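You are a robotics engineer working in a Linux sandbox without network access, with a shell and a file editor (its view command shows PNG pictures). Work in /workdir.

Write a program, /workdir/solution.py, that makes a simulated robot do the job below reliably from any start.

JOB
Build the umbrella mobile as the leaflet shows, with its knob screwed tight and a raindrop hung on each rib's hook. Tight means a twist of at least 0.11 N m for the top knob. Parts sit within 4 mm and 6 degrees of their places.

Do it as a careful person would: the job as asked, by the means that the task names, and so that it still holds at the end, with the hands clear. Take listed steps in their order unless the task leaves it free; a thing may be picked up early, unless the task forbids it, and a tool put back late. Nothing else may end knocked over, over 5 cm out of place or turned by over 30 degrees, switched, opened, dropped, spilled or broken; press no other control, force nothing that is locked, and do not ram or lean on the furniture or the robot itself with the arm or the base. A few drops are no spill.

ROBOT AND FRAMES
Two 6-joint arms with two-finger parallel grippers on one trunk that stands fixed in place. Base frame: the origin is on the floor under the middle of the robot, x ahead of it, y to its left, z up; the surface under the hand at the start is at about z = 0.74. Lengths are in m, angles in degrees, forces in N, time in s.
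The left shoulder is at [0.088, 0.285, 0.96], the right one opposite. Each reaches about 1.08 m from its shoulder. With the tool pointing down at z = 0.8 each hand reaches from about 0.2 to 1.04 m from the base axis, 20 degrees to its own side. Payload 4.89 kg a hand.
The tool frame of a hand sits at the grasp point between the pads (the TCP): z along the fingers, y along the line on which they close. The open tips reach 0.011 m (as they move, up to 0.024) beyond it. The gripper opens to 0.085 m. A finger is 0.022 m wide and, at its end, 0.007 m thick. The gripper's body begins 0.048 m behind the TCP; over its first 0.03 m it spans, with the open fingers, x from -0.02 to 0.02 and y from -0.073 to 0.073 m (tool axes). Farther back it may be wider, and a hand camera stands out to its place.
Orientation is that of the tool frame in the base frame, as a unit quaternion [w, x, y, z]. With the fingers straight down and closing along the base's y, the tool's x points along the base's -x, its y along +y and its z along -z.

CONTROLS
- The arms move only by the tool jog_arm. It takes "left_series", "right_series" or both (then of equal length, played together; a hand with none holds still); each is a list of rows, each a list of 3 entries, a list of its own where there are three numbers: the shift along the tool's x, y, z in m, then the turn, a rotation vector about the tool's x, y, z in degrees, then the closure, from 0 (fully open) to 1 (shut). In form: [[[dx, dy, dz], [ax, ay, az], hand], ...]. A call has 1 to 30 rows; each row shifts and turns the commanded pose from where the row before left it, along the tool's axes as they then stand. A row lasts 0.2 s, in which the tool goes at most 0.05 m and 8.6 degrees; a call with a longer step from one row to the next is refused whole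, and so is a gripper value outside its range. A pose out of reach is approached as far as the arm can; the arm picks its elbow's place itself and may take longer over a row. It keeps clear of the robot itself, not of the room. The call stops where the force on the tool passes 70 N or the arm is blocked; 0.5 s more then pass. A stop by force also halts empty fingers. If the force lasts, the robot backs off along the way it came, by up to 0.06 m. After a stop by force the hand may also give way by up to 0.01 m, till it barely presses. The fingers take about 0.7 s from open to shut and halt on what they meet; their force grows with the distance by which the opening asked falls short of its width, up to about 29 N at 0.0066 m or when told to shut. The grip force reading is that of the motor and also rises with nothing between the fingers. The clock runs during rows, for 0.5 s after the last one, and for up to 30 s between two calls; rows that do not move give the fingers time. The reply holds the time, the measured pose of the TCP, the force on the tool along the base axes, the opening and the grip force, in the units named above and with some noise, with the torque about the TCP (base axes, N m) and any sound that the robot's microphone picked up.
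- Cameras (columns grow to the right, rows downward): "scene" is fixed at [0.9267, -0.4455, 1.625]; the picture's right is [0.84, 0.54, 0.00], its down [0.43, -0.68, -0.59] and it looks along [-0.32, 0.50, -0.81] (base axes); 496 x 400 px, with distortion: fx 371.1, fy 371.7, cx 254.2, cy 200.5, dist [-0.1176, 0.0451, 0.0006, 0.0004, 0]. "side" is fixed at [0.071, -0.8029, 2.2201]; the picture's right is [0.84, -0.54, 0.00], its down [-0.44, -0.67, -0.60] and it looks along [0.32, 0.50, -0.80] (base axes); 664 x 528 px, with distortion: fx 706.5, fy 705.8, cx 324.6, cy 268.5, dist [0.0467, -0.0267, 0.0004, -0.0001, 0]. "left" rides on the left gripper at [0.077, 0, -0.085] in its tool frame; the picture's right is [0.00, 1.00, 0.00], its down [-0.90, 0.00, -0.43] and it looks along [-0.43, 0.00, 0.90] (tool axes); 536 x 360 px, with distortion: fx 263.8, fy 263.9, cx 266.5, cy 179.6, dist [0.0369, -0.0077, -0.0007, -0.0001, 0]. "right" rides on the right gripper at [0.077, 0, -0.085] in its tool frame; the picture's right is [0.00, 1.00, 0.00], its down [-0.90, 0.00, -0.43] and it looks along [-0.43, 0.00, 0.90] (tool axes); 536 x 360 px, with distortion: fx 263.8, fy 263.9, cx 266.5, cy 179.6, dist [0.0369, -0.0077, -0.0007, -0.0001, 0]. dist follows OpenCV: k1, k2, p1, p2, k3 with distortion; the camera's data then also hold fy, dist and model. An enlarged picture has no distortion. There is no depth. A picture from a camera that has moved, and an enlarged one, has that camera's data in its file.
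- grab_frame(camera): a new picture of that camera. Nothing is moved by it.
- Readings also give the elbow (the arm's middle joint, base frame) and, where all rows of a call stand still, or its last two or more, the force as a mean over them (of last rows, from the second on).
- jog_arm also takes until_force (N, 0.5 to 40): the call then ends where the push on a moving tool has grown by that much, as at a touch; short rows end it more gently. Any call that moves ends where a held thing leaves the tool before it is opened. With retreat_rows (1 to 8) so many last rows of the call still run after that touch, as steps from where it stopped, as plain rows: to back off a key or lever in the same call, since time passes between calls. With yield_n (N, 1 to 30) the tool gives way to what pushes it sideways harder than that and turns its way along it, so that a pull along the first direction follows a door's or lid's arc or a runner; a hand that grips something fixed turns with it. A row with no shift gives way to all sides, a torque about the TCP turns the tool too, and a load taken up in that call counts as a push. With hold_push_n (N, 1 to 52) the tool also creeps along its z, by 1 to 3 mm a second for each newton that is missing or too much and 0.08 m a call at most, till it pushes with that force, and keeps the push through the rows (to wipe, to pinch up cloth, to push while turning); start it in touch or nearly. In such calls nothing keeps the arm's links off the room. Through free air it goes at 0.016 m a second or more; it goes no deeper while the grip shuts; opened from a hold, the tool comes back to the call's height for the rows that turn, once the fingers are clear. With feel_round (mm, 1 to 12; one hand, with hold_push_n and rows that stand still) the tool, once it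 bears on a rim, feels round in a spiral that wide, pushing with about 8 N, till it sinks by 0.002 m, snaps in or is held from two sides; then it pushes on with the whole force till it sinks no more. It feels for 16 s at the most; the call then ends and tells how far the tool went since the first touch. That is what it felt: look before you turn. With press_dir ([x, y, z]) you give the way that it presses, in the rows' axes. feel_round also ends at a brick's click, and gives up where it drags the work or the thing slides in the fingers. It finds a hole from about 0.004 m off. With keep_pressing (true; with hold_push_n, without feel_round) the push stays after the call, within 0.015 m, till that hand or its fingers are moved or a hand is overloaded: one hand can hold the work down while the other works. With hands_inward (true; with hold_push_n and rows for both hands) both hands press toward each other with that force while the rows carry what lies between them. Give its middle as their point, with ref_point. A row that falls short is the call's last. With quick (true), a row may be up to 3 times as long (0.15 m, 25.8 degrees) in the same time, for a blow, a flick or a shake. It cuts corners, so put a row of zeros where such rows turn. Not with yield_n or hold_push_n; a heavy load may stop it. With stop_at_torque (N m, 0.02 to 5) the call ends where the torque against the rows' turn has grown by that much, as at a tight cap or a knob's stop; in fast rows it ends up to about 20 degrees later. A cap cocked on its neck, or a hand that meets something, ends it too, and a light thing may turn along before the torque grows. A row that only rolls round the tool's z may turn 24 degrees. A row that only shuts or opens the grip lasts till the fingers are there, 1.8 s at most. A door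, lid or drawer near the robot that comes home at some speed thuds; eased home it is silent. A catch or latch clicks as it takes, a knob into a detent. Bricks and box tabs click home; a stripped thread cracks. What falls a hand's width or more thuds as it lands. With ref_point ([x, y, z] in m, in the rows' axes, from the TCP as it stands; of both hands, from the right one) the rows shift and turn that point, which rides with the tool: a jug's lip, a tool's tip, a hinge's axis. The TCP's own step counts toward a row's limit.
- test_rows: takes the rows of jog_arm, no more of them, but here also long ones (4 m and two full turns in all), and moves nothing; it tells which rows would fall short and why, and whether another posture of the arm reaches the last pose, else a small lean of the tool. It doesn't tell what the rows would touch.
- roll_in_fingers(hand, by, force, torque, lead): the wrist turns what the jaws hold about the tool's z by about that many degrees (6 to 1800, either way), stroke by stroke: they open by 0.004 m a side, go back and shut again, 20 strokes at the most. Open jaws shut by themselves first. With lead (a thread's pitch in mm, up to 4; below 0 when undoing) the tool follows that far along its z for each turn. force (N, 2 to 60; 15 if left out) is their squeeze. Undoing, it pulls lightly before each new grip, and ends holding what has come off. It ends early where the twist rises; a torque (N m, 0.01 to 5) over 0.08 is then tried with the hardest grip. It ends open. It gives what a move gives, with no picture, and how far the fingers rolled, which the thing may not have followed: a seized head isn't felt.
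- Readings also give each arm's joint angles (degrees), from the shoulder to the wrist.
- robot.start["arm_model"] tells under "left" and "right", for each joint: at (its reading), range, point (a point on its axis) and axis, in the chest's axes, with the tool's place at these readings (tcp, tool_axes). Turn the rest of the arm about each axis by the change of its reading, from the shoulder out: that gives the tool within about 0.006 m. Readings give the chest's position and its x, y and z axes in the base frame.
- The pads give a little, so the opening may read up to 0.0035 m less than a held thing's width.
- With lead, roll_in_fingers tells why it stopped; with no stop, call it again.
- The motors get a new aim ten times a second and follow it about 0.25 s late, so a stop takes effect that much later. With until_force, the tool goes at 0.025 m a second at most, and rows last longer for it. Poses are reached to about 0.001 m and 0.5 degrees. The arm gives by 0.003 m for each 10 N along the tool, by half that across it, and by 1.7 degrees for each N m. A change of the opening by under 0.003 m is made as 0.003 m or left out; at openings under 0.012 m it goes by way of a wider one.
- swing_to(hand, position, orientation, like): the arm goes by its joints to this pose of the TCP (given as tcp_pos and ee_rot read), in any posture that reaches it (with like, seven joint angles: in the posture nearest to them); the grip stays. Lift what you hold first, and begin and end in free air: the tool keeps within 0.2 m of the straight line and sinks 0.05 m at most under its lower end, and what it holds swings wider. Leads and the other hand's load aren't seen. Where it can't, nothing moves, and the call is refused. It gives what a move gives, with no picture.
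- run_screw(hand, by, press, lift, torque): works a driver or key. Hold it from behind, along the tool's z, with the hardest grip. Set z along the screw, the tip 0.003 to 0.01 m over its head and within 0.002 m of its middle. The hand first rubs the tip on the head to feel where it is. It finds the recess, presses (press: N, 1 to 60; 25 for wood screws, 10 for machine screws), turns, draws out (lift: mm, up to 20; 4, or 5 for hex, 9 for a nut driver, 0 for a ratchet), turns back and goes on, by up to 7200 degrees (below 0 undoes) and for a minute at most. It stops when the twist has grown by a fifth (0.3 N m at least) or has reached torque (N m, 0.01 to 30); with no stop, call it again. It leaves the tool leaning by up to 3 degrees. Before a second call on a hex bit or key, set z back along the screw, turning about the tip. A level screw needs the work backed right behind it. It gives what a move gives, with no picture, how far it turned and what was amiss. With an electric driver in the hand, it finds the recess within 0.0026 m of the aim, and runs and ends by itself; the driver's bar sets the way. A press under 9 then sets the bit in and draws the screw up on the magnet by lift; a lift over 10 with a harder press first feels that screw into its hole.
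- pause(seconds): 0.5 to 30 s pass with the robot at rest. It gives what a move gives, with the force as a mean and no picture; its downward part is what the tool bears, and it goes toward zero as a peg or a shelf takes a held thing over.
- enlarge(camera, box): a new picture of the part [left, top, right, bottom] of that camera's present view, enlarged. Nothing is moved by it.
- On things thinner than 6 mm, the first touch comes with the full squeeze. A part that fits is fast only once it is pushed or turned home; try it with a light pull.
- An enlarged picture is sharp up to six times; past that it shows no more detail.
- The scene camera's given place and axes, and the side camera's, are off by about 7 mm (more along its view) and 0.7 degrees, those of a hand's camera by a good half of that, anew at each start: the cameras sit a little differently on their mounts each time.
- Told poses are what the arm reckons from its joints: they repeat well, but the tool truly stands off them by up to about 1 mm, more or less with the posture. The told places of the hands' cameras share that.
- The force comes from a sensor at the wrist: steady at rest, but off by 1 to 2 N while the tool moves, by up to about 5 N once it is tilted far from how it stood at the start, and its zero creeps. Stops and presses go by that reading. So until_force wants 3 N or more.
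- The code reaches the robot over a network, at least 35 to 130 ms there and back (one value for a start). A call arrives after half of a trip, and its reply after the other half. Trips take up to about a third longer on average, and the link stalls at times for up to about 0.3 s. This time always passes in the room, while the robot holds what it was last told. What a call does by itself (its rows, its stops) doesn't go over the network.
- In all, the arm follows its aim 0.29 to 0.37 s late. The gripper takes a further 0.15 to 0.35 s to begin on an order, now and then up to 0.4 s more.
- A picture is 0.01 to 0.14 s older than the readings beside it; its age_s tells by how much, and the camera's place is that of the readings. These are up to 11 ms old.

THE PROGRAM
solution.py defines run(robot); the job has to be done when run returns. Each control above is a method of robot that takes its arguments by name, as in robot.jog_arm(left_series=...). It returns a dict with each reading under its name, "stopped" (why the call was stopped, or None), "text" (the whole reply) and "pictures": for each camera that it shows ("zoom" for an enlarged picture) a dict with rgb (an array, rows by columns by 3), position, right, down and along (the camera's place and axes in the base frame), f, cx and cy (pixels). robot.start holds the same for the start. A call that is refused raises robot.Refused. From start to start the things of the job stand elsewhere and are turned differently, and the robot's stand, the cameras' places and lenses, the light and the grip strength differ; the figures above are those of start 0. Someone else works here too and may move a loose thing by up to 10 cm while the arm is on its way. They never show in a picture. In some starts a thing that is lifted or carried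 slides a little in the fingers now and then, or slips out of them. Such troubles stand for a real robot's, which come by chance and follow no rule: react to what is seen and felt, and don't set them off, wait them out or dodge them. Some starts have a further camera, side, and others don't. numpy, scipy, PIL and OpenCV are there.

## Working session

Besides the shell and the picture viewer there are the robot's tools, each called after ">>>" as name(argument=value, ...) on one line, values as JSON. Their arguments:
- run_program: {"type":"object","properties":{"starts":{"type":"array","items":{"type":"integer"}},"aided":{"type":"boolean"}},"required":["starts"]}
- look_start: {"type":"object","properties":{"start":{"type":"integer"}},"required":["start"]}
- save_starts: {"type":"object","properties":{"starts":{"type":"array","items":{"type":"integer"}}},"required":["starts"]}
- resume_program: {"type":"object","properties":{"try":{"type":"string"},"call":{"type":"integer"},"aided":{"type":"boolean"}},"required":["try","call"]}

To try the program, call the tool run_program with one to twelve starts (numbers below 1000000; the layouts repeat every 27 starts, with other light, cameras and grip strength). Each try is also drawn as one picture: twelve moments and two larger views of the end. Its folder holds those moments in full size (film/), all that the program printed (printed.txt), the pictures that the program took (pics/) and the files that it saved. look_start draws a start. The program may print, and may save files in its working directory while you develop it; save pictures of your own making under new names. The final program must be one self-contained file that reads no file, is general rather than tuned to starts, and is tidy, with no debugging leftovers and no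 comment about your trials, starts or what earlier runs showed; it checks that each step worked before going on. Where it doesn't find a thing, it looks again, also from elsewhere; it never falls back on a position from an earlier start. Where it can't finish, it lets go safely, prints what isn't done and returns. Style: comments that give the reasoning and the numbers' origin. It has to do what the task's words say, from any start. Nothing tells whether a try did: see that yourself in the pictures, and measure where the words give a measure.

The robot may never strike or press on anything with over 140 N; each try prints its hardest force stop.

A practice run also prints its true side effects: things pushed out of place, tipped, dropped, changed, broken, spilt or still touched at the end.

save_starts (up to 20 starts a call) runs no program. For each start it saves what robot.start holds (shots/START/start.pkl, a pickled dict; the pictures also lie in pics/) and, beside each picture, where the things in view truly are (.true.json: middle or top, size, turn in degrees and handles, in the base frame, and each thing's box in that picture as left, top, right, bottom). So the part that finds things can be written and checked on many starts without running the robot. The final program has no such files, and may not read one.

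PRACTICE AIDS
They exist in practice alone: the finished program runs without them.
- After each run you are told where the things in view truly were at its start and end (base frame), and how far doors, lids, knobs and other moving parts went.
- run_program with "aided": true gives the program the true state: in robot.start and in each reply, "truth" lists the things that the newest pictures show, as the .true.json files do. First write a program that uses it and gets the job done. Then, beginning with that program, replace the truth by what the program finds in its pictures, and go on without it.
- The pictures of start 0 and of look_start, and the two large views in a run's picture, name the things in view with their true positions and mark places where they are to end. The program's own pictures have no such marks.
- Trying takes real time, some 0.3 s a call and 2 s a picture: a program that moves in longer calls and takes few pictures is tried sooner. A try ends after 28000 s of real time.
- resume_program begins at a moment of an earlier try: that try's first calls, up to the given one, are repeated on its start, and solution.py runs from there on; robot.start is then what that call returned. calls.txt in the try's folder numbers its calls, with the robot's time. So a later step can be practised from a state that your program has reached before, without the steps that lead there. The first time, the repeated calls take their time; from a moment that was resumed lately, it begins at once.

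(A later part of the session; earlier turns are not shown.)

```bash
cd /workdir && cat src/30_parts.py src/35_grips.py
```

```text
# ---------------------------------------------------------------------------
# The kit. Sizes are in mm, measured in enlarged pictures of the parts; the
# colour ranges leave room for shade, colour cast and overexposure.
# ---------------------------------------------------------------------------

def ngon(n, radius, first=0.0):
    a = np.radians(first + np.arange(n) * 360 / n)
    return radius * np.c_[np.cos(a), np.sin(a)]


def hexagon(across_flats):
    """With flats facing along x."""
    return ngon(6, across_flats / np.sqrt(3), 30)


def box(length, width, x=0.0, y=0.0):
    return np.array([(-1, -1), (1, -1), (1, 1), (-1, 1)]) * [length / 2, width / 2] + [x, y]


def mirrored(half):
    return np.r_[half, np.array(half)[::-1] * (-1, 1)]


def stack(*layers):
    """The corners of a body from its layers, each a polygon and a height."""
    return np.concatenate([np.c_[corners, np.full(len(corners), z)] for corners, z in layers])


def lathe(*profile):
    return stack(*[(ngon(32, radius), z) for radius, z in profile])


def filled(corners, spacing, inset=0.0):
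    """A grid of points within a polygon."""
    grid = np.stack(np.meshgrid(*map(np.arange, corners.min(0), corners.max(0), [spacing] * 2)), -1).reshape(-1, 2)
    return grid[[cv2.pointPolygonTest(np.float32(corners), tuple(point), True) >= inset for point in grid]]


def prism(corners, low, high, spacing=2.0):
    """Points (m) all over an upright prism."""
    rim = flat_outline(corners, LEVEL, None, spacing * 0.75).points[:, :2] / MM
    face = filled(corners, spacing)
    walls = [(rim, z) for z in np.linspace(low, high, int((high - low) / spacing) + 1)]
    return stack((face, low), *walls, (face, high)) * MM


def turned(*profile):
    """Points (m) all over a body of revolution, whose profile runs upward."""
    radii, heights = np.array(profile, float).T
    walls = [(np.interp(z, heights, radii), z) for z in np.linspace(heights[0], heights[-1], int(np.ptp(heights)) + 1)]
    return np.r_[lathe(*walls), stack(*[(filled(ngon(32, radii[i]), 2.5), heights[i]) for i in (0, -1)])] * MM


BLUE = Paint(br=(0.2, 9), bg=(-0.08, 9))
WOOD = Paint(br=(-1.2, -0.25), rg=(0.0, 0.6))
PALE_WOOD = Paint(br=(-0.75, 0.05), rg=(-0.06, 0.4))
RED = Paint(rg=(0.62, 9))
YELLOW = Paint(rg=(-0.12, 0.5), bg=(-9, -0.62))
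GREEN = Paint(rg=(-9, -0.08), bg=(-9, -0.45))
GREY = Paint(rg=(-0.11, 0.3), bg=(-0.35, 0.15))

LEVEL = np.eye(4)
DOWN = np.diag([-1.0, 1.0, -1.0, 1.0])      # the tool with its fingers straight down


@dataclass
class Board:
    """One of the three things that stand on the table. Its origin is on its top."""
    height: float
    corners: np.ndarray
    outline: object
    patches: list         # its look from above, for search
    solid: np.ndarray


# The base is a puddle with a collar for the mast at its origin; x points to its narrow end.
_a = np.radians(np.arange(0, 360, 3))
PUDDLE = ngon(120, 1) * (88 + 8.9 * np.cos(2 * _a) + 6.03 * np.cos(3 * _a) - 5.06 * np.sin(3 * _a))[:, None]
DUCK_SLOTS = [(46, -42), (-48, -42)]
SPLASH_SLOTS = [(52, 34), (-52, 34)]
BASE_TOP = joined(flat_outline(PUDDLE, LEVEL, BLUE, 2.5),
                  *[flat_outline(box(length, 5.7, *slot), LEVEL, BLUE, hole=True)
                    for length, slots in ((25.8, DUCK_SLOTS), (15.8, SPLASH_SLOTS)) for slot in slots])
MAST_STORE, CAP_STORE, KNOB_STORE = (-66, 79), (-43.4, 17.4), (0.7, 79.7)
TRAY, RACK = box(200, 216), box(230, 220)
BOARDS = {
    "base": Board(22, PUDDLE, BASE_TOP, [(BLUE, 0, PUDDLE)],
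                  np.r_[prism(PUDDLE, -22, 0, 2.5), prism(ngon(12, 17.1), 0, 14)]),
    "tray": Board(20, TRAY, Silhouette(stack((TRAY, 0), (TRAY, -20)), WOOD, 3.0),
                  [(WOOD, 0, TRAY)] * 2 + [(YELLOW, 8, ngon(16, 22) + CAP_STORE), (GREEN, 14, ngon(16, 12) + KNOB_STORE)],
                  np.r_[prism(TRAY, -20, 0, 2.5), prism(ngon(12, 15.5) + MAST_STORE, 0, 11)]),
    "rack": Board(8, RACK, Silhouette(stack((RACK, 0), (RACK, -8)), WOOD, 3.0),
                  [(Paint(br=(-9, -0.25), rg=(0.0, 9)), 0, RACK), (RED, 45, box(70, 200, 18)), (BLUE, 32, box(28, 200, -78))],
                  np.r_[prism(RACK, -8, 0, 2.5), prism(box(50, 220, -78), 0, 14, 2.5), prism(box(26, 220, -8), 0, 34, 2.5)]),
}


@dataclass
class Kind:
    """A kind of part, described with z up as it stands in the mobile."""
    name: str
    models: list          # what a camera sees of it
    solid: np.ndarray     # points all over it
    probes: tuple         # points on it and just off it, for match
    axes: np.ndarray      # the directions in which fingers can close on it
    grips: list           # tool poses from which it can be built in
    width: float          # between the pads in those grips, mm
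    depth: float          # how far it goes in, mm
    period: int           # a turn about z after which it looks the same

    @property
    def flat(self):
        return self.width == 4


def grips(tcp, yaws, pitches=(0, 12, -12, 25, -25)):
    """Grips from above, with the tool also leaning about the middle of the pads."""
    return [turn(z=yaw) @ at(*tcp) @ DOWN @ about([0, 0, 0.015], turn(y=pitch)) @ turn(z=side)
            for pitch in pitches for yaw in yaws for side in (0, 180)]


def plate(name, corners, paint, tcp, period, tab=None, hole=None):
    """A part of 4 mm plywood in its x-z plane: painted faces, a bare tab (middle, width, length) below."""
    corners, standing = np.array(corners, float), turn(x=90)
    faces = [joined(*[flat_outline(rim, at(y=y) @ standing, paint, 1.0, hole=rim is hole)
                      for rim in (corners, hole) if rim is not None]) for y in (-2, 2)]
    pieces = [corners] + ([box(tab[1], tab[2], tab[0], -tab[2] / 2)] if tab else [])
    solid = carry(standing, np.concatenate([prism(piece, -2, 2) for piece in pieces]))
    inside = filled(corners, np.sqrt(cv2.contourArea(np.float32(corners)) / 100), 1)
    if hole is not None:
        inside = inside[np.linalg.norm(inside - hole.mean(0), axis=1) > 8]
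    probes = (carry(standing, stack((inside, 0)) * MM), (faces[0].points + 3.5 * MM * faces[0].outward)[::4] * [1, 0, 1])
    axes = np.r_[[(0, 1, 0)], carry(standing, stack((ngon(36, 1)[:18], 0)))]
    return Kind(name, [Slab(*faces, (0, 1, 0))], solid, probes, axes, grips(tcp, [0]), 4, tab[2] if tab else 0, period)


def body(name, models, solid, tcp_height, width, depth, period):
    """A part that is hexagonal or round about z."""
    middle = solid.mean(0)
    probes = (middle + (solid - middle)[::len(solid) // 100] * 0.9, np.zeros((0, 3)))
    yaws = range(0, 180, period)
    return Kind(name, models, solid, probes, np.array([turn(z=yaw)[:3, 0] for yaw in yaws]),
                grips((0, 0, tcp_height), [yaw + 90 for yaw in yaws]), width, depth, period)


# The fingertips end 24.5 mm beyond the TCP. The grips put them about 4 mm over the shoulder of a
# plate, 8 mm over a drop's hole and just over the underside of cap and knob.

# Ducks and splashes: origin on the shoulder, in the middle of the tab.
DUCK = plate("duck", [(-15.2, 0), (15.2, 0), (19.7, 4.5), (20.7, 9.5), (18.4, 15), (13.7, 18.6), (17, 21), (18.8, 23.6),
                      (26.9, 26.5), (18.7, 29.3), (16.9, 32.9), (14.2, 34.7), (11, 35.3), (7.8, 34.7), (5.1, 32.9),
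                      (3.3, 30.2), (2.7, 27), (4.2, 21.6), (-2.5, 21.9), (-8.9, 20.9), (-14.2, 18.5), (-25.8, 24.9),
                      (-20.7, 9.1), (-19.3, 3.8)], YELLOW, (1, 0, 30), 360, tab=(0, 24, 11.5))
SPLASH = plate("splash", mirrored([(13.6, 0), (15.3, 9.5), (23.3, 27.3), (22, 28.8), (8.7, 19.9), (1.2, 36)]),
               GREY, (0, 0, 32), 180, tab=(0, 14, 11.5))

# A rib: origin where the mast's axis meets the hub's top; x toward the hook.
RIB = plate("rib", [(8, 0), (32, 0), (36, -6), (46, -15), (60, -10), (74, -13), (84, -25), (115, -25), (116, -17.5),
                    (113, -17.5), (110, -21), (88, -21), (86.5, -10.5), (82.5, -0.7), (76.5, 7.8), (68, 15.7),
                    (58, 22.1), (47.5, 26.5), (35, 29.2), (22, 30), (8, 30)], RED, (27, 0, 29.5), 360, tab=(17.5, 13.4, 16))

# A drop: origin in the middle of its lower edge. It hangs across the middle of its rib's hook.
DROP = plate("drop", mirrored([(7, 0), (12, 3.2), (15.7, 8.5), (17, 14.5), (16.6, 19), (1.2, 66)]),
             BLUE, (0, 0, 71), 180, hole=ngon(8, 7.9, 22.5) + (0, 30.7))
ON_HOOK = at(103.5, 0, -59) @ turn(z=90)

# The mast: origin at its foot, a hexagon. The shaft carries another for the hub, then a threaded rod.
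MAST = body("mast", [Silhouette(lathe((6, 0), (7.6, 1.5), (8, 23.5), (8, 125.5)), WOOD, 2.0), Silhouette(lathe((3, 150), (3, 203.5)), GREY, 2.0)],
            np.r_[prism(hexagon(14), 0, 23.5), turned((8, 23.5), (8, 125.5))[::3], prism(hexagon(10), 125.5, 149.5),
                  turned((3, 149.5), (3, 203.5))[::5]], 158, 10, 23.5, 60)

# The hub: origin on its top, which has six slots. It goes over the rod and the upper hexagon.
HUB_FACE = joined(flat_outline(hexagon(56), LEVEL, PALE_WOOD, 1.0),
                  *[flat_outline(box(15.2, 5.7, 17.5), turn(z=a), PALE_WOOD, 1.0, hole=True) for a in range(0, 360, 60)])
HUB = body("hub", [Slab(flat_outline(hexagon(56), at(z=-24), PALE_WOOD, 1.0), HUB_FACE, (0, 0, 1))],
           prism(hexagon(56), -24, 0), 8, 56, 78, 60)


def knurl(name, profile, paint, tcp_height, width, depth):
    """Cap or knob: origin on the underside, in the bore."""
    bore = flat_outline(ngon(16, 3.4), LEVEL, paint, 0.9, hole=True)
    return body(name, [Silhouette(lathe(*profile), paint, bore=bore)], turned(*profile), tcp_height, width, depth, 15)


CAP = knurl("cap", [(21.8, 0), (21.8, 8.3), (14, 12.8), (4, 14.3)], YELLOW, 23.5, 43, 23)
KNOB = knurl("knob", [(8, 0), (11, 2), (13.3, 7), (13.4, 17), (9.9, 23.3), (6.4, 25.2)], GREEN, 28.5, 25.5, 9)

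# Heights over the base's top.
MAST_FOOT, HUB_TOP, CAP_SEAT, KNOB_SEAT = -9.5, 140, 171.5, 185


@dataclass(eq=False)
class Part:
    kind: Kind
    number: int
    holder: str               # "tray" or "rack"
    store: np.ndarray         # its pose in the holder
    frame: str                # "base", or "top" for what the mast carries
    site: np.ndarray          # its pose in that frame, once built in
    state: str = "stored"     # or "held", "placed", "built", "lost", "loose"
    pose: np.ndarray = None   # in the tool's frame while held; else where it was last known to be
    play: tuple = None        # how far it may sit off that pose in the fingers, in the tool's axes

    def __str__(self):
        return f"{self.kind.name} {self.number or ''}".strip()


def kit():
    """The parts in the order of building. Opposite ribs follow each other, which keeps the mast upright."""
    spokes = [at(z=HUB_TOP) @ turn(z=a) for a in (0, 180, 60, 240, 120, 300)]
    return [
        *[Part(DUCK, i + 1, "tray", at(68.5, -82 + 46 * i), "base", at(*slot)) for i, slot in enumerate(DUCK_SLOTS)],
        *[Part(SPLASH, i + 1, "tray", at(68.5, 9.5 + 46 * i), "base", at(*slot)) for i, slot in enumerate(SPLASH_SLOTS)],
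        Part(MAST, 0, "tray", at(*MAST_STORE, -12.5), "base", at(z=MAST_FOOT)),
        Part(HUB, 0, "tray", at(-52, -68, 24), "top", at(z=HUB_TOP)),
        *[Part(RIB, i + 1, "rack", at(-25.2, -90 + 36 * i, 35) @ turn(y=3.4), "top", spoke) for i, spoke in enumerate(spokes)],
        Part(CAP, 0, "tray", at(*CAP_STORE, 0.5), "top", at(z=CAP_SEAT)),
        Part(KNOB, 0, "tray", at(*KNOB_STORE), "top", at(z=KNOB_SEAT)),
        *[Part(DROP, i + 1, "rack", at(-78.2, -90 + 36 * i, 0.3), "top", spoke @ ON_HOOK) for i, spoke in enumerate(spokes)],
    ]


# ---------------------------------------------------------------------------
# Grips on a part that lies anyhow. Lengths are in mm, in the tool's axes.
# ---------------------------------------------------------------------------

def fingertips(opening):
    """How far the tips reach beyond the TCP: the fingers swing forward as they shut."""
    return np.interp(opening, (0, 25, 44, 56, 85), (24.5, 24.3, 22.3, 20.1, 11))


def opening_for(width):
    """6 mm of room on either side, for what the pictures may be off by."""
    return min(width + 12, 85)


def gripper(shut, opened):
    """Boxes round the gripper as it closes, the same on both sides of y = 0.

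    Each is x from, x to, y from, y to, z from, z to, and the margin to be kept beside it.
    """
    tip, inner, outer = fingertips(shut), shut / 2, opened / 2
    return [(-11, 11, inner, outer + 7, tip - 6, tip, 1.5),                  # pad
            (-11, 11, inner, outer + 12, tip - 38, tip - 6, 1.5),            # finger
            (-15, 15, inner, min(outer + 42, 73), -48, tip - 38, 3),         # knuckle
            (-20, 20, 0, 73, -98, -48, 4),                                   # linkage
            (40, 100, 0, 20, -125, -80, 6),                                  # camera
            (-45, 45, 0, 45, -250, -98, 6)]                                  # body and wrist


def gripper_points(width):
    """Points (m) all over a gripper that holds something this wide, and then lets go of it."""
    half = np.concatenate([prism(box(x1 - x0, y1 - y0, (x0 + x1) / 2, (y0 + y1) / 2), z0, z1, 2 * margin)
                           for x0, x1, y0, y1, z0, z1, margin in gripper(width, width + 8)])
    return np.r_[half, half * [1, -1, 1]]


def pad(side, paint):
    """The pad on this side of a plate, as it shows against the plate's paint. Its corners are rounded."""
    face = mirrored([(7.5, 24.5), (10, 23.5), (11, 21), (11, -5)])
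    return Silhouette([(x, side * y, z) for x, z in face for y in (2, 9)], paint, 0.5, behind=True)


def room(points, width):
    """How much farther the gripper can go along its z before it meets one of the points.

    Below zero it could not have come this far. A point in a box's margin may pass the box's front
    by 4 mm, so that the surface on which a part lies does not keep a leaning finger off it.
    """
    x, y, z = points[:, 0], np.abs(points[:, 1]), points[:, 2]
    free = 99.0
    for x0, x1, y0, y1, _, front, margin in gripper(width, opening_for(width)):
        beside = np.maximum(np.maximum(x0 - x, x - x1), np.maximum(y0 - y, y - y1))
        near = beside < margin
        free = np.min(z[near] - front + 4 * (beside[near] > 0), initial=free)
    return free


def bite(points, x, tip):
    """Where pads, with their middle at x and their end at tip, close on a body along y.

    Returns the middle, the width and how poor the hold is, from 0 to 1; None if it would not hold.
    The pads have to bear at least 2 mm in from their edges, or on a slope of under 18 degrees,
    and on places that face each other to within 14 degrees: friction covers both with ease.
    """
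    inset = np.minimum(11 - np.abs(points[:, 0] - x), tip - points[:, 2])
    under, core = points[inset >= 0, 1], points[inset >= 2]
    if len(core) < 4 or not 3.5 < np.ptp(under) < 70:
        return None
    low, high = core[:, 1].min(), core[:, 1].max()
    a, b = core[core[:, 1] < low + 0.4, ::2], core[core[:, 1] > high - 0.4, ::2]
    skew = np.linalg.norm(np.maximum(np.maximum(a.min(0) - b.max(0), b.min(0) - a.max(0)), 0))
    poor = max(max(under.max() - high, low - under.min()) / 0.65, skew / (0.25 * np.ptp(under)))
    # A hold on a mere corner can twist; one along 8 mm or more cannot.
    short = 1 - min(np.linalg.norm(np.ptp(a, axis=0)), np.linalg.norm(np.ptp(b, axis=0)), 8) / 8
    return None if poor > 1 else ((low + high) / 2, np.ptp(under), (poor + short) / 2)


def pinches(kind, down, obstacles):
    """Lists (cost, tool pose, width) for grips that come from within 55 degrees of the way down.

    All is in the part's frame. The grips from which it can be built in cost least.
    """
    found, middle = [], kind.solid.mean(0)

    def lean(T):
        return np.degrees(np.arccos(np.clip(T[:3, 2] @ down, -1, 1)))

    for grip in kind.grips:
        short = -room(carry(inv(grip), obstacles) / MM, kind.width) if lean(grip) < 55 else 99
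        if short < (6 if kind.flat else 1.5):
            found.append(((lean(grip) / 35) ** 2 + 10 * (1 + grip[2, 2]), grip @ at(z=-max(short, 0)), kind.width))
    frames = [framed(middle, axis, down) @ turn(y=pitch)
              for axis in kind.axes if abs(axis @ down) < 0.8 for pitch in range(-45, 46, 15)]
    for F in (F @ turn(z=side) for F in frames if lean(F) < 55 for side in (0, 180)):
        own, rest = carry(inv(F), kind.solid) / MM, carry(inv(F), obstacles) / MM
        for x in np.arange(own[:, 0].min(), own[:, 0].max(), 4):
            depths = own[np.abs(own[:, 0] - x) < 11, 2]
            # The tips go 6 mm past the part's middle, if the palm, 66 mm or more behind them, allows.
            tip = min((depths.min() + depths.max()) / 2 + 6, own[np.abs(own[:, 0] - x) < 22, 2].min() + 62)
            for _ in range(3):
                hold = bite(own, x, tip)
                if hold is None:
                    break
                y, width, poor = hold
                tcp = np.array([x, y, tip - fingertips(width)])
                free = room(rest - tcp, width)
                if free > -0.1:
                    found.append((2 + (lean(F) / 35) ** 2 + 2 * poor + (x / 35) ** 2, F @ at(*tcp), width))
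                    break
                tip += free
    return found


def workable(kind, grip):
    """Whether the part can be built in from this grip. It may have slid out or turned somewhat."""
    tips = np.abs([as_nudge(inv(usual @ at(z=15)) @ grip @ at(z=15) @ at(z=10)) for usual in kind.grips])
    return bool(np.any(np.all(tips < (14, 6, 14.5, 10, 10, 12), axis=1)))


def passes(kind, grip, width, thorough=True):
    """Lists (cost, tool pose, width) for the other hand, while one holds the part by this grip.

    The two tools meet at about a right angle, so that both arms can come from above.
    """
    held_by, z = carry(grip, gripper_points(width)), grip[:3, 2]
    found = [(10 * (1 + usual[2, 2]), usual, kind.width) for usual in kind.grips
             if abs(usual[:3, 2] @ z) < 0.65 and room(carry(inv(usual), held_by) / MM, kind.width) > 2]
    if thorough and not found:
        for a in range(0, 360, 90):
            down = (grip @ turn(z=a))[:3, 0]
            found += [(cost + 2 * T[2, 2], T, w) for cost, T, w in pinches(kind, down, held_by) if abs(T[:3, 2] @ z) < 0.5]
    return found
```

```bash
cd /workdir && cat src/40_arm.py src/50_bench.py
```

```text
# ---------------------------------------------------------------------------
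# An arm with its gripper and camera.
# ---------------------------------------------------------------------------

class Trouble(Exception):
    """A step has not worked."""


CAMERA = shift(0.077, 0, -0.085) @ turn(y=-25.5) @ turn(z=90)      # the hand's camera in the tool's frame


def sighting(point, distance, heading, dip):
    """The tool pose whose camera looks at point along this heading, dipping by this angle."""
    T = turn(z=heading) @ turn(y=dip - 64.5) @ DOWN
    return shift(*(point - carry(T @ CAMERA, [0, 0, distance]))) @ T


class Arm:
    def __init__(self, robot, name):
        self.robot, self.name, self.side = robot, name, 1 if name == "left" else -1
        self.shoulder = np.array([0.06, 0.42 * self.side, 0.96])
        self.mount, self.offset = np.eye(4), np.eye(4)      # corrections to the camera's and the arm's told place
        self.load = None                                    # the part in the fingers
        self.exit = None                                    # the steps (m) that lead out of a tight place
        picture = robot.start["pictures"][name]
        self.f, self.centre = picture["f"], np.array([picture["cx"], picture["cy"]])
        self.size = np.array(picture["rgb"].shape[1::-1])
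        self.read(robot.start)
        self.aim, self.closure = self.pose, 0.0

    def read(self, reply):
        w, x, y, z = reply[self.name + "_ee_rot"]
        T = shift(*reply[self.name + "_tcp_pos"])
        T[:3, :3] = Rotation.from_quat([x, y, z, w]).as_matrix()
        self.pose = self.offset @ T
        self.force = np.array(reply[self.name + "_force"])
        self.width = reply[self.name + "_grip_width"] / MM

    def shift_frame(self, offset):
        change, self.offset = offset @ inv(self.offset), offset
        self.aim, self.pose = change @ self.aim, change @ self.pose

    # From the arm model: the wrist's centre is 0.242 m behind the TCP and 0.133 m beside the plane
    # in which the arm bends; a link of 0.1 m leads to it from the end of the forearm, and upper arm
    # and forearm are 0.817 m together, of which 0.812 m leave the elbow slightly bent.

    def heading(self, T):
        """The bearing of the arm's plane with the tool at T."""
        wrist = (carry(T, [0, 0, -0.242]) - self.shoulder)[:2]
        return bearing(wrist) + self.side * np.degrees(np.arcsin(0.133 / max(np.linalg.norm(wrist), 0.15)))

    def reaches(self, T):
        ahead = turn(z=self.heading(T))[:3, :3]
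        wrist = carry(T, [0, 0, -0.242]) - self.shoulder
        forearm = (wrist - 0.1 * unit(np.cross(T[:3, 2], ahead[:, 1]))) @ ahead
        return np.hypot(forearm[0], forearm[2]) < 0.812

    def eased(self, T):
        """T, with the fingers leaning away from the robot as far as it takes to reach it."""
        axis = -turn(z=self.heading(T))[:3, 1]
        for lean in np.arange(0, 45, 0.5):
            leaning = about(place(T), turn(*lean * axis)) @ T
            if self.reaches(leaning):
                return leaning
        raise Trouble(f"the {self.name} hand cannot reach that far")

    def posture(self, T):
        """A pose as place, lean and yaw. The wrist rolls 175 degrees either way from the arm's
        heading, so the yaw is counted from there and a move never crosses the wrist's stop."""
        axis = np.cross(T[:3, 2], [0, 0, 1])
        lean = unit(axis) * np.degrees(np.arctan2(np.linalg.norm(axis), -T[2, 2]))
        middle = self.heading(T)
        return np.r_[place(T), lean, middle + wrap(yaw_of(turn(*-lean) @ T @ DOWN) - middle)]

    def roll(self, T):
        return self.posture(T)[6] - self.heading(T)

    def line(self, start, goal, stride):
        """Poses from start to goal, at most stride (mm) and a row's 8.6 degrees apart."""
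        a, b = self.posture(start), self.posture(goal)
        n = int(max(np.linalg.norm((b - a)[:3]) / (stride * MM), np.linalg.norm((b - a)[3:]) / 8.4)) + 1
        while True:
            poses = [self.eased(shift(*q[:3]) @ turn(*q[3:6]) @ turn(z=q[6]) @ DOWN) for q in np.linspace(a, b, n + 1)[1:]]
            if all(gap(p, q)[1] < 8.5 for p, q in zip([start] + poses, poses)):
                return poses
            n += 1 + n // 4

    def jog(self, poses, **options):
        """Plays the poses as rows. Returns why the robot stopped, if it did."""
        steps = [as_nudge(inv(a) @ b) for a, b in zip([self.aim] + poses, poses)]
        rows = [[(s[:3] * MM).tolist(), s[3:].tolist(), self.closure] for s in steps]
        for i in range(0, len(rows), 30):
            reply = self.robot.jog_arm(**{self.name + "_series": rows[i:i + 30]}, **options)
            self.read(reply)
            stopped = reply["stopped"]
            self.aim = self.pose if stopped else poses[i:i + 30][-1]
            if self.load and (self.width < 1.5 or "left the tool" in (stopped or "")):
                raise Trouble(f"the {self.let_go('lost')} has slipped out of the fingers")
            if stopped:
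                return stopped
        return None

    def let_go(self, state):
        """Notes that the part is no longer in the fingers, and where it left them."""
        part, self.load = self.load, None
        part.state, part.pose = state, self.pose @ part.pose
        return part

    def move(self, *goals, stride=40):
        """Straight from goal to goal through free air. A still row keeps each corner sharp."""
        poses = [self.aim]
        for goal in goals:
            poses += self.line(poses[-1], goal, stride)
            poses += poses[-1:]
        stopped = self.jog(poses[1:] + poses[-1:])
        if stopped or np.any(gap(self.aim, self.pose) > (4, 2)):
            self.aim = self.pose
            raise Trouble(f"the {self.name} hand stopped on its way ({stopped or 'it fell short'})")
        # Rows are relative, so the pose that the robot holds has to be reckoned along. Half of
        # what is missing is put down to that reckoning, the rest to friction in the joints.
        self.aim = shift(*(place(self.pose) - place(self.aim)) / 2) @ self.aim

    def travel(self, goal, height):
        """Up to the given height, across, and down to the goal."""
        if np.any(gap(self.aim, goal) > (5, 2)):
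            self.move(*[at_height(T, max(height, T[2, 3])) for T in (self.aim, goal)], goal)

    def withdraw(self, height):
        """Slowly out of a tight place, by the way noted for it or else straight up; then to this height."""
        steps, self.exit = self.exit or [(0, 0, 0.035)] * int(self.aim[2, 3] < height - 0.04), None
        if steps:
            self.move(*[shift(*step) @ self.aim for step in np.cumsum(steps, axis=0)], stride=10)
        if self.aim[2, 3] < height - 0.01:
            self.move(at_height(self.aim, height))

    def trim(self, goal, tip=(0, 0, 0)):
        """Moves to the goal, and on if friction leaves the tip (in the tool's frame) beside its place."""
        self.move(goal)
        for slack in (0.35, 0.5):
            miss = carry(goal, tip) - carry(self.pose, tip)
            if np.linalg.norm(miss[:2]) > slack * MM:
                self.move(shift(*miss) @ self.aim)

    def feel(self, goal, force, stride=3):
        """Toward the goal till the push has grown by force. Returns whether it has."""
        start = self.aim
        stopped = self.jog(self.line(start, goal, stride), until_force=force)
        if stopped:
            way = unit(place(goal) - place(start))
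            self.aim = shift(*way * (way @ (place(self.pose) - place(start)))) @ start
        return bool(stopped)

    def set_fingers(self, opening, now=True):
        """Opens to this width (mm), at once or along with the next move. Zero grips with full force."""
        self.closure = float(np.clip(1 - opening / 85, 0, 1))
        if now:
            self.jog([self.aim] * 2)

    def look(self, points=None, margin=10):
        """A picture, enlarged to hold the points with a margin (mm), at most six times."""
        low, high = np.zeros(2), self.size.astype(float)
        if points is not None:
            seen = carry(inv(self.pose @ CAMERA @ self.mount), points)
            depth = np.maximum(seen[:, 2:], 0.03)
            pixels, pad = self.centre + self.f * seen[:, :2] / depth, self.f * margin * MM / depth
            low = np.clip((pixels - pad).min(0), 0, self.size)
            high = np.clip((pixels + pad).max(0), 0, self.size)
        span = self.size * np.clip(np.max((high - low) / self.size), 1 / 6, 1)
        corner = np.clip((low + high - span) / 2, 0, self.size - span)
        reply = self.robot.enlarge(camera=self.name, box=[int(round(v)) for v in (*corner, *(corner + span))])
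        return View(reply["pictures"]["zoom"], self.offset, self.mount)


# ---------------------------------------------------------------------------
# The bench: what stands where, and the looking that tells it.
# ---------------------------------------------------------------------------

TABLE = 0.74
TRAVEL = 0.335      # over the table: a drop, 71 mm below the TCP, then clears the knob by 3 cm


class Bench:
    def __init__(self, robot):
        self.robot = robot
        self.left, self.right = self.arms = Arm(robot, "left"), Arm(robot, "right")
        self.table = TABLE
        self.parts = kit()
        self.rng = np.random.default_rng(0)
        # The boards' poses, and "top": the base's frame as the mast leans and turns in its socket.
        self.where = {}

    @property
    def high(self):
        return self.table + TRAVEL

    def other(self, arm):
        return self.right if arm is self.left else self.left

    def built(self, kind):
        return [part for part in self.parts if part.kind is kind and part.state in ("placed", "built")]

    def site(self, part):
        return self.where[part.frame] @ part.site

    def store(self, part):
        return self.where[part.holder] @ part.store

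    def standing(self):
        """The parts whose places are known, with their poses."""
        return [(part, self.store(part) if part.state == "stored" else self.site(part))
                for part in self.parts if part.state in ("stored", "placed", "built")]

    def furniture(self):
        """Points all over the boards and the parts that stand on them."""
        return np.concatenate([carry(self.where[name], board.solid) for name, board in BOARDS.items()]
                              + [carry(pose, part.kind.solid) for part, pose in self.standing()])

    def obstacles(self, point):
        """Furniture and table round a point. Beyond 6 cm only wide parts of the hand matter, and fewer points do."""
        table = stack((filled(box(500, 500), 2.5), 0)) * MM + [*point[:2], self.table]
        points = np.r_[self.furniture(), table]
        distance = np.linalg.norm(points - point, axis=1)
        return points[(self.rng.random(len(points)) * distance ** 2 < 0.06 ** 2) & (distance < 0.3)]

    # -- Places for the hands -------------------------------------------------

    def free(self, arm, T):
        """Whether the arm can hold this pose clear of the trunk, the wall on the left and the other hand."""
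        x, y, _ = carry(T, [(0, 0, 0), (0, 0, -0.242), place(CAMERA)]).T
        return (arm.reaches(T) and abs(arm.roll(T)) < 165 and x.min() > 0.24 and y.max() < 0.48
                and np.min(arm.side * (y - self.other(arm).pose[1, 3])) > 0.15)

    def park(self, arm):
        arm.travel(upright([0.42, 0.42 * arm.side, self.high], 0) @ DOWN, self.high)

    def watch(self, arm):
        """To the post from which this hand sees both the mobile and what the other one holds over it."""
        arm.travel(sighting(place(at_height(self.where["base"], self.high - 0.06)), 0.4, -80 * arm.side, 30), self.high)

    def vantages(self, arm, point, dip):
        """The poses, all round a point and at about the height of travel, from which the hand can look at it."""
        distance = max((self.high + 0.075 - point[2]) / np.sin(np.radians(dip)), 0.25)
        poses = [sighting(point, distance, heading, dip) for heading in range(-150, 151, 15)]
        return [T for T in poses if self.free(arm, T)]

    # -- The boards -----------------------------------------------------------

    def note(self, name, T):
        if name == "base":
            self.where["top"] = T @ inv(self.where["base"]) @ self.where["top"] if "top" in self.where else T
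        self.where[name] = T

    def find(self, arm, name, anew=False):
        """Seeks a board in wide pictures: over the middle of the table, then nearer, then farther."""
        board, known = BOARDS[name], self.where.get(name)
        level = self.table + board.height * MM
        # Tray and rack are told from their half-turned selves by their contents, which dwindle.
        yaws = range(0, 360, 5) if known is None or name == "base" else yaw_of(known) + np.arange(-40, 41, 5)
        for x in (0.7, 0.5, 0.9):
            spot = np.array([x, (0.04 if name == "base" else 0.2) * arm.side, self.table])
            arm.travel(sighting(spot, 0.52, 0, 70), self.high)
            view = arm.look()
            T, _ = search(view, board.patches, level, spot, 0.45, 0.004, yaws)
            T, share = refit([view], [board.outline], T, (9, 9, 9, 0, 0, 4), (12, 6, 3, 2))
            log("find", name, x, share, P(T))  # DEV
            if share.min() > 0.4:
                if known is None or anew or np.any(gap(known, at_height(T, level)) > (4, 2)):
                    self.note(name, at_height(T, level))
                return
        raise Trouble(f"the {name} is not to be seen")

    def follow(self, arm, name):
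        """Measures a board's place again from where the hand is, just before it is needed."""
        outline, T = BOARDS[name].outline, self.where[name]
        # The upper and lower edges of tray and rack look alike, and may show as little as 4 mm apart.
        reaches = (8, 4, 2, 1) if name == "base" else (2.5, 1.5, 1)
        new, share = refit([arm.look(carry(T, outline.points))], [outline], T, (4, 4, 0.5, 0, 0, 2), reaches)
        log("follow", name, as_nudge(inv(T) @ new), share)  # DEV
        # From this near, 40 % or more of the base's outline is in view, and 20 % or more of the others'.
        if share.min() < (0.25 if name == "base" else 0.14):
            self.moved(arm, name)
        self.note(name, at_height(new, T[2, 3]))

    def moved(self, arm, name):
        arm.withdraw(self.high)
        self.find(arm, name)
        raise Trouble(f"the {name} was not where it had been")

    def calibrate(self, arm):
        """Finds how the camera sits on the hand, from views of the base. Returns the base's pose."""
        base = self.where["base"]
        p, middle = place(base), arm.heading(base @ DOWN)
        views = []

        def view_from(*goals):
            arm.move(*goals)
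            views.append(arm.look(carry(base, BASE_TOP.points), 20))
            if refit(views[-1:], [BASE_TOP], base, (9, 9, 9, 1, 1, 3), (12, 8, 4, 2))[1].min() < 0.3:
                raise Trouble("the base was not where it had been")

        for aside in (-0.03, 0.13):
            view_from(upright(p + [-0.03, aside * arm.side, 0.3], middle) @ DOWN)
        low = [arm.eased(upright(p + [0, 0, 0.13], middle) @ DOWN) @ turn(z=a) for a in (0, 100, -100)]
        view_from(at_height(low[0], self.high), low[0])
        view_from(low[1])
        view_from(low[2])
        # The shut fingertips find the height of the base's top, beside the collar.
        arm.set_fingers(0, now=False)
        spot = raised(upright(p + [-0.04, 0.02 * arm.side, 0], middle) @ DOWN, fingertips(0))
        arm.move(raised(spot, 60))
        arm.feel(raised(spot, 15), 6, 5)
        touched = arm.feel(raised(spot, -12), 4, 2)
        top = carry(arm.pose @ at(z=fingertips(0)), (0, 0, 0))[2]
        if not touched or abs(top - p[2]) > 9 * MM:
            raise Trouble("the base was not where it had been")
        base = at_height(base, top)
        arm.set_fingers(85, now=False)
        view_from(at_height(arm.aim, self.high), sighting(p, 0.44, -80 * arm.side, 40))

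        # The three low views differ by a roll of the wrist alone and agree exactly. The others
        # are taken in other postures, and each may be off by a fraction of a millimetre.
        def poses(x):
            slack = [x[10:13], x[13:16], *np.zeros((3, 3)), x[16:19]]
            scale = np.diag([1 + x[19] / 100] * 3 + [1])
            return [inv(view.told @ nudge(x[:6])) @ at(*s) @ base @ nudge([*x[6:9], 0, 0, x[9]]) @ scale
                    for view, s in zip(views, slack)]

        x, shares = fit([(view, BASE_TOP) for view in views], poses,
                        [5, 5, 8, 0.6, 0.6, 0.6, 10, 10, 0.2, 3] + [0.3] * 9 + [0.3], (12, 8, 4, 2, 1, 1))
        log("calibrate", arm.name, base[2, 3] * 1000 - 762, x[:10], shares)  # DEV
        if shares.min() < 0.35:
            raise Trouble("the views of the base do not agree")
        arm.mount = nudge(x[:6])
        return base @ nudge([*x[6:9], 0, 0, x[9]])

    # -- The mobile -----------------------------------------------------------

    def sight_top(self, arm):
        """Measures how the mast leans and is turned, by the uppermost parts that it carries.

        Its socket leaves it about a degree of lean and a few degrees of turn. Hub and cap are seen
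        from straight above, by the hand that is to work on them; the ribs by both hands.
        """
        parts = self.built(RIB) if self.built(KNOB) else self.built(CAP) or self.built(HUB)
        top, models, sites = self.where["top"], [part.kind.models[0] for part in parts], [part.site for part in parts]
        points = np.concatenate([carry(top @ site, model.points) for model, site in zip(models, sites)])
        views = [hand.look(points, 12) for hand in (self.arms if len(parts) > 1 else [arm])]
        spread = (0, 0, 0.3, 1.2, 1.2, 0 if parts[0].kind is CAP else 3)
        new, shares = refit(views, models, top, spread, (7, 4, 2, 1, 0.6), within=sites)
        log("top", as_nudge(inv(self.where["base"]) @ new), np.sort(shares.ravel())[::-1][:4])  # DEV
        if shares.max() < 0.25:
            self.moved(arm, "base")
        self.where["top"] = at_height(new, top[2, 3])

    def confirm(self, arm, part):
        """Looks whether the part shows where it should: from the watching hand's post, else from nearer."""
        site, model = self.site(part), part.kind.models[0]
        points = carry(site, model.points)
        middle = points.mean(0)

        def squareness(T):
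            return abs(unit(middle - place(T @ CAMERA)) @ site[:3, 1]) if part.kind.flat else 1.0

        def shows(hand):
            # One picture cannot tell distance, so the outline may only shift and turn across the view.
            view = hand.look(points, 15)
            F = framed(middle, np.cross(middle - place(view.pose), (0, 0, 1)), middle - place(view.pose))
            new, share = refit([view], [model], F, (3, 3, 0, 0, 0, 3), within=[inv(F) @ site])
            log("confirm", part, hand.name, gap(F, new), share, squareness(hand.pose))  # DEV
            return share.min() > 0.3 and np.all(gap(F, new) < (3.5, 5))

        def nearer():
            for dip in (50, 40):
                for T in sorted(self.vantages(arm, middle, dip), key=squareness)[:-5:-3]:
                    arm.travel(T, self.high)
                    yield arm

        watcher = self.other(arm)
        if not (squareness(watcher.pose) > 0.35 and shows(watcher) or any(map(shows, nearer()))):
            part.state, part.pose = "lost", site
            raise Trouble(f"the {part} does not show in its place")
        part.state = "built"

    # -- A part that has gone astray --------------------------------------------

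    def unexplained(self, view, kind):
        """How much each pixel looks like this kind of part and unlike what is known to be there."""
        paint, tints = kind.models[0].paint, tint(view.rgb)
        like, ground = paint.member(view.rgb), np.zeros(view.size[::-1], int)
        for i, (name, board) in enumerate(BOARDS.items(), 1):
            ground[view.covered(carry(self.where[name], board.solid), 2.5)] = i
        alike, taken = np.zeros((2, *like.shape), bool)
        for part, pose in self.standing():
            covered = view.covered(carry(pose, part.kind.solid), 2)
            taken |= covered
            alike |= covered & (part.kind.models[0].paint is paint)
        for i in np.unique(ground[~taken]):
            usual = np.median(tints[(ground == i) & ~taken], axis=0)
            like[ground == i] *= 1 - np.exp(-np.sum(((tints[ground == i] - usual) / (0.13, 0.13, 1.0)) ** 2, axis=1))
        # Over a known part of the same colour nothing can be told.
        return cv2.GaussianBlur(np.where(alike, 0.3 * like, like).astype(np.float32), (0, 0), 1.5)

    def recognise(self, part, views, spot):
        """The part's best pose near the spot in these views, and the share of its outline that shows."""
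        kind = part.kind
        masks = [self.unexplained(view, kind) for view in views]
        # Places that show the colour in two views or more; up high only the mobile could hold anything.
        cells = np.moveaxis(np.mgrid[-0.16:0.16:0.004, -0.16:0.16:0.004, 0:0.24:0.004], 0, -1) + [*spot[:2], self.table]
        seen = np.array([view.under(mask, cells) * view.shows(view.project(cells)) for view, mask in zip(views, masks)])
        possible = (cells[..., 2] < self.table + 0.1) | (np.linalg.norm((cells - place(self.where["base"]))[..., :2], axis=-1) < 0.13)
        votes = ndimage.gaussian_filter((np.mean(seen * np.roll(seen, 1, axis=0), axis=0) + 2 * seen.prod(0)) * possible, 2)
        peaks = (votes == ndimage.maximum_filter(votes, 9)) & (votes > max(0.02, 0.3 * votes.max()))
        on, off = kind.probes
        weights = np.r_[np.full(len(on), 1 / len(on)), np.full(len(off), -0.5 / max(len(off), 1))]
        guesses = sorted((guess for peak in cells[peaks][np.argsort(-votes[peaks])[:4]]
                          for guess in match(views, masks, np.r_[on, off], weights, peak, self.rng)), key=lambda g: -g[0])
        twins = [pose for other, pose in self.standing() if other.kind is kind]
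        centred = shift(*kind.solid.mean(0))
        tried, best = [], (0.0, None)
        for T in [self.store(part), self.site(part)] + [T for _, T in guesses]:
            if len(tried) < 16 and not any(np.all(gap(U, T @ centred) < (4, 12)) for U in tried):
                tried.append(T @ centred)
                T, shares = refit(views, kind.models, T @ centred, (4, 4, 4, 8, 8, 8), within=[inv(centred)] * len(kind.models))
                T = T @ inv(centred)
                merit = shares.mean() * min(0.5 + np.mean([view.under(mask, carry(T, on)) for view, mask in zip(views, masks)]), 1.2)
                log("   guess", merit, shares.ravel(), as_nudge(T @ centred))  # DEV
                if (merit > best[0] and carry(T, kind.solid)[:, 2].min() > self.table - 4 * MM
                        and not any(gap(twin @ centred, T @ centred)[0] < 6 for twin in twins)):
                    best = merit, T
        return best

    def look_round(self, spot, half):
        """Three views of a square (m) round the spot: from two sides as far apart as can be, and from above."""
        arm = self.left if spot[1] > 0 else self.right
        self.park(self.other(arm))
        low, steep = self.vantages(arm, spot, 52), self.vantages(arm, spot, 75)
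        if not low or not steep:
            return []
        skip = max(len(low) - 10, 0) // 2
        views = []
        for T in (low[skip], steep[len(steep) // 2], low[-1 - skip]):
            arm.travel(T, self.high)
            views.append(arm.look(spot[None], half / MM))
        return views

    def locate(self, part):
        """Seeks a lost part, from where it was last known outward over the table."""
        last = carry(part.pose, part.kind.solid.mean(0))
        self.park(self.right)
        for name in ("base", "rack"):
            self.find(self.left, name)
        self.park(self.left)
        self.find(self.right, "tray")
        spots = [np.array([last[0] + x, last[1] + y, self.table + 0.03]) for x in np.arange(-2, 3) * 0.2 for y in np.arange(-4, 5) * 0.2]
        for spot in sorted(spots, key=lambda spot: np.linalg.norm(spot - last)):
            views = self.look_round(spot, 0.13) if 0.25 < spot[0] < 0.9 and abs(spot[1]) < 0.55 else []
            merit, pose = self.recognise(part, views, spot) if views else (0, None)
            log("locate", part, spot, merit, None if pose is None else as_nudge(pose))  # DEV
            if merit > 0.2:
                # Enlarged pictures, centred on it, settle whether that is the part and just how it lies.
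                spot = carry(pose, part.kind.solid.mean(0))
                views = self.look_round(spot, np.ptp(part.kind.solid, axis=0).max() / 2 + 0.025)
                merit, pose = self.recognise(part, views, spot) if views else (0, None)
                log("closer", part, spot, merit, None if pose is None else as_nudge(pose))  # DEV
                if merit > 0.25:
                    part.state, part.pose = "built" if self.is_home(part, pose) else "loose", pose
                    return
        raise Trouble(f"the {part} is not to be seen")

    def is_home(self, part, pose):
        error, middle = inv(self.site(part)) @ pose, part.kind.solid.mean(0)
        askew = abs(wrap(yaw_of(error), part.kind.period)) * part.kind.flat
        return np.linalg.norm(carry(error, middle) - middle) < 3.2 * MM and error[2, 2] > np.cos(np.radians(5)) and askew < 5.5
```

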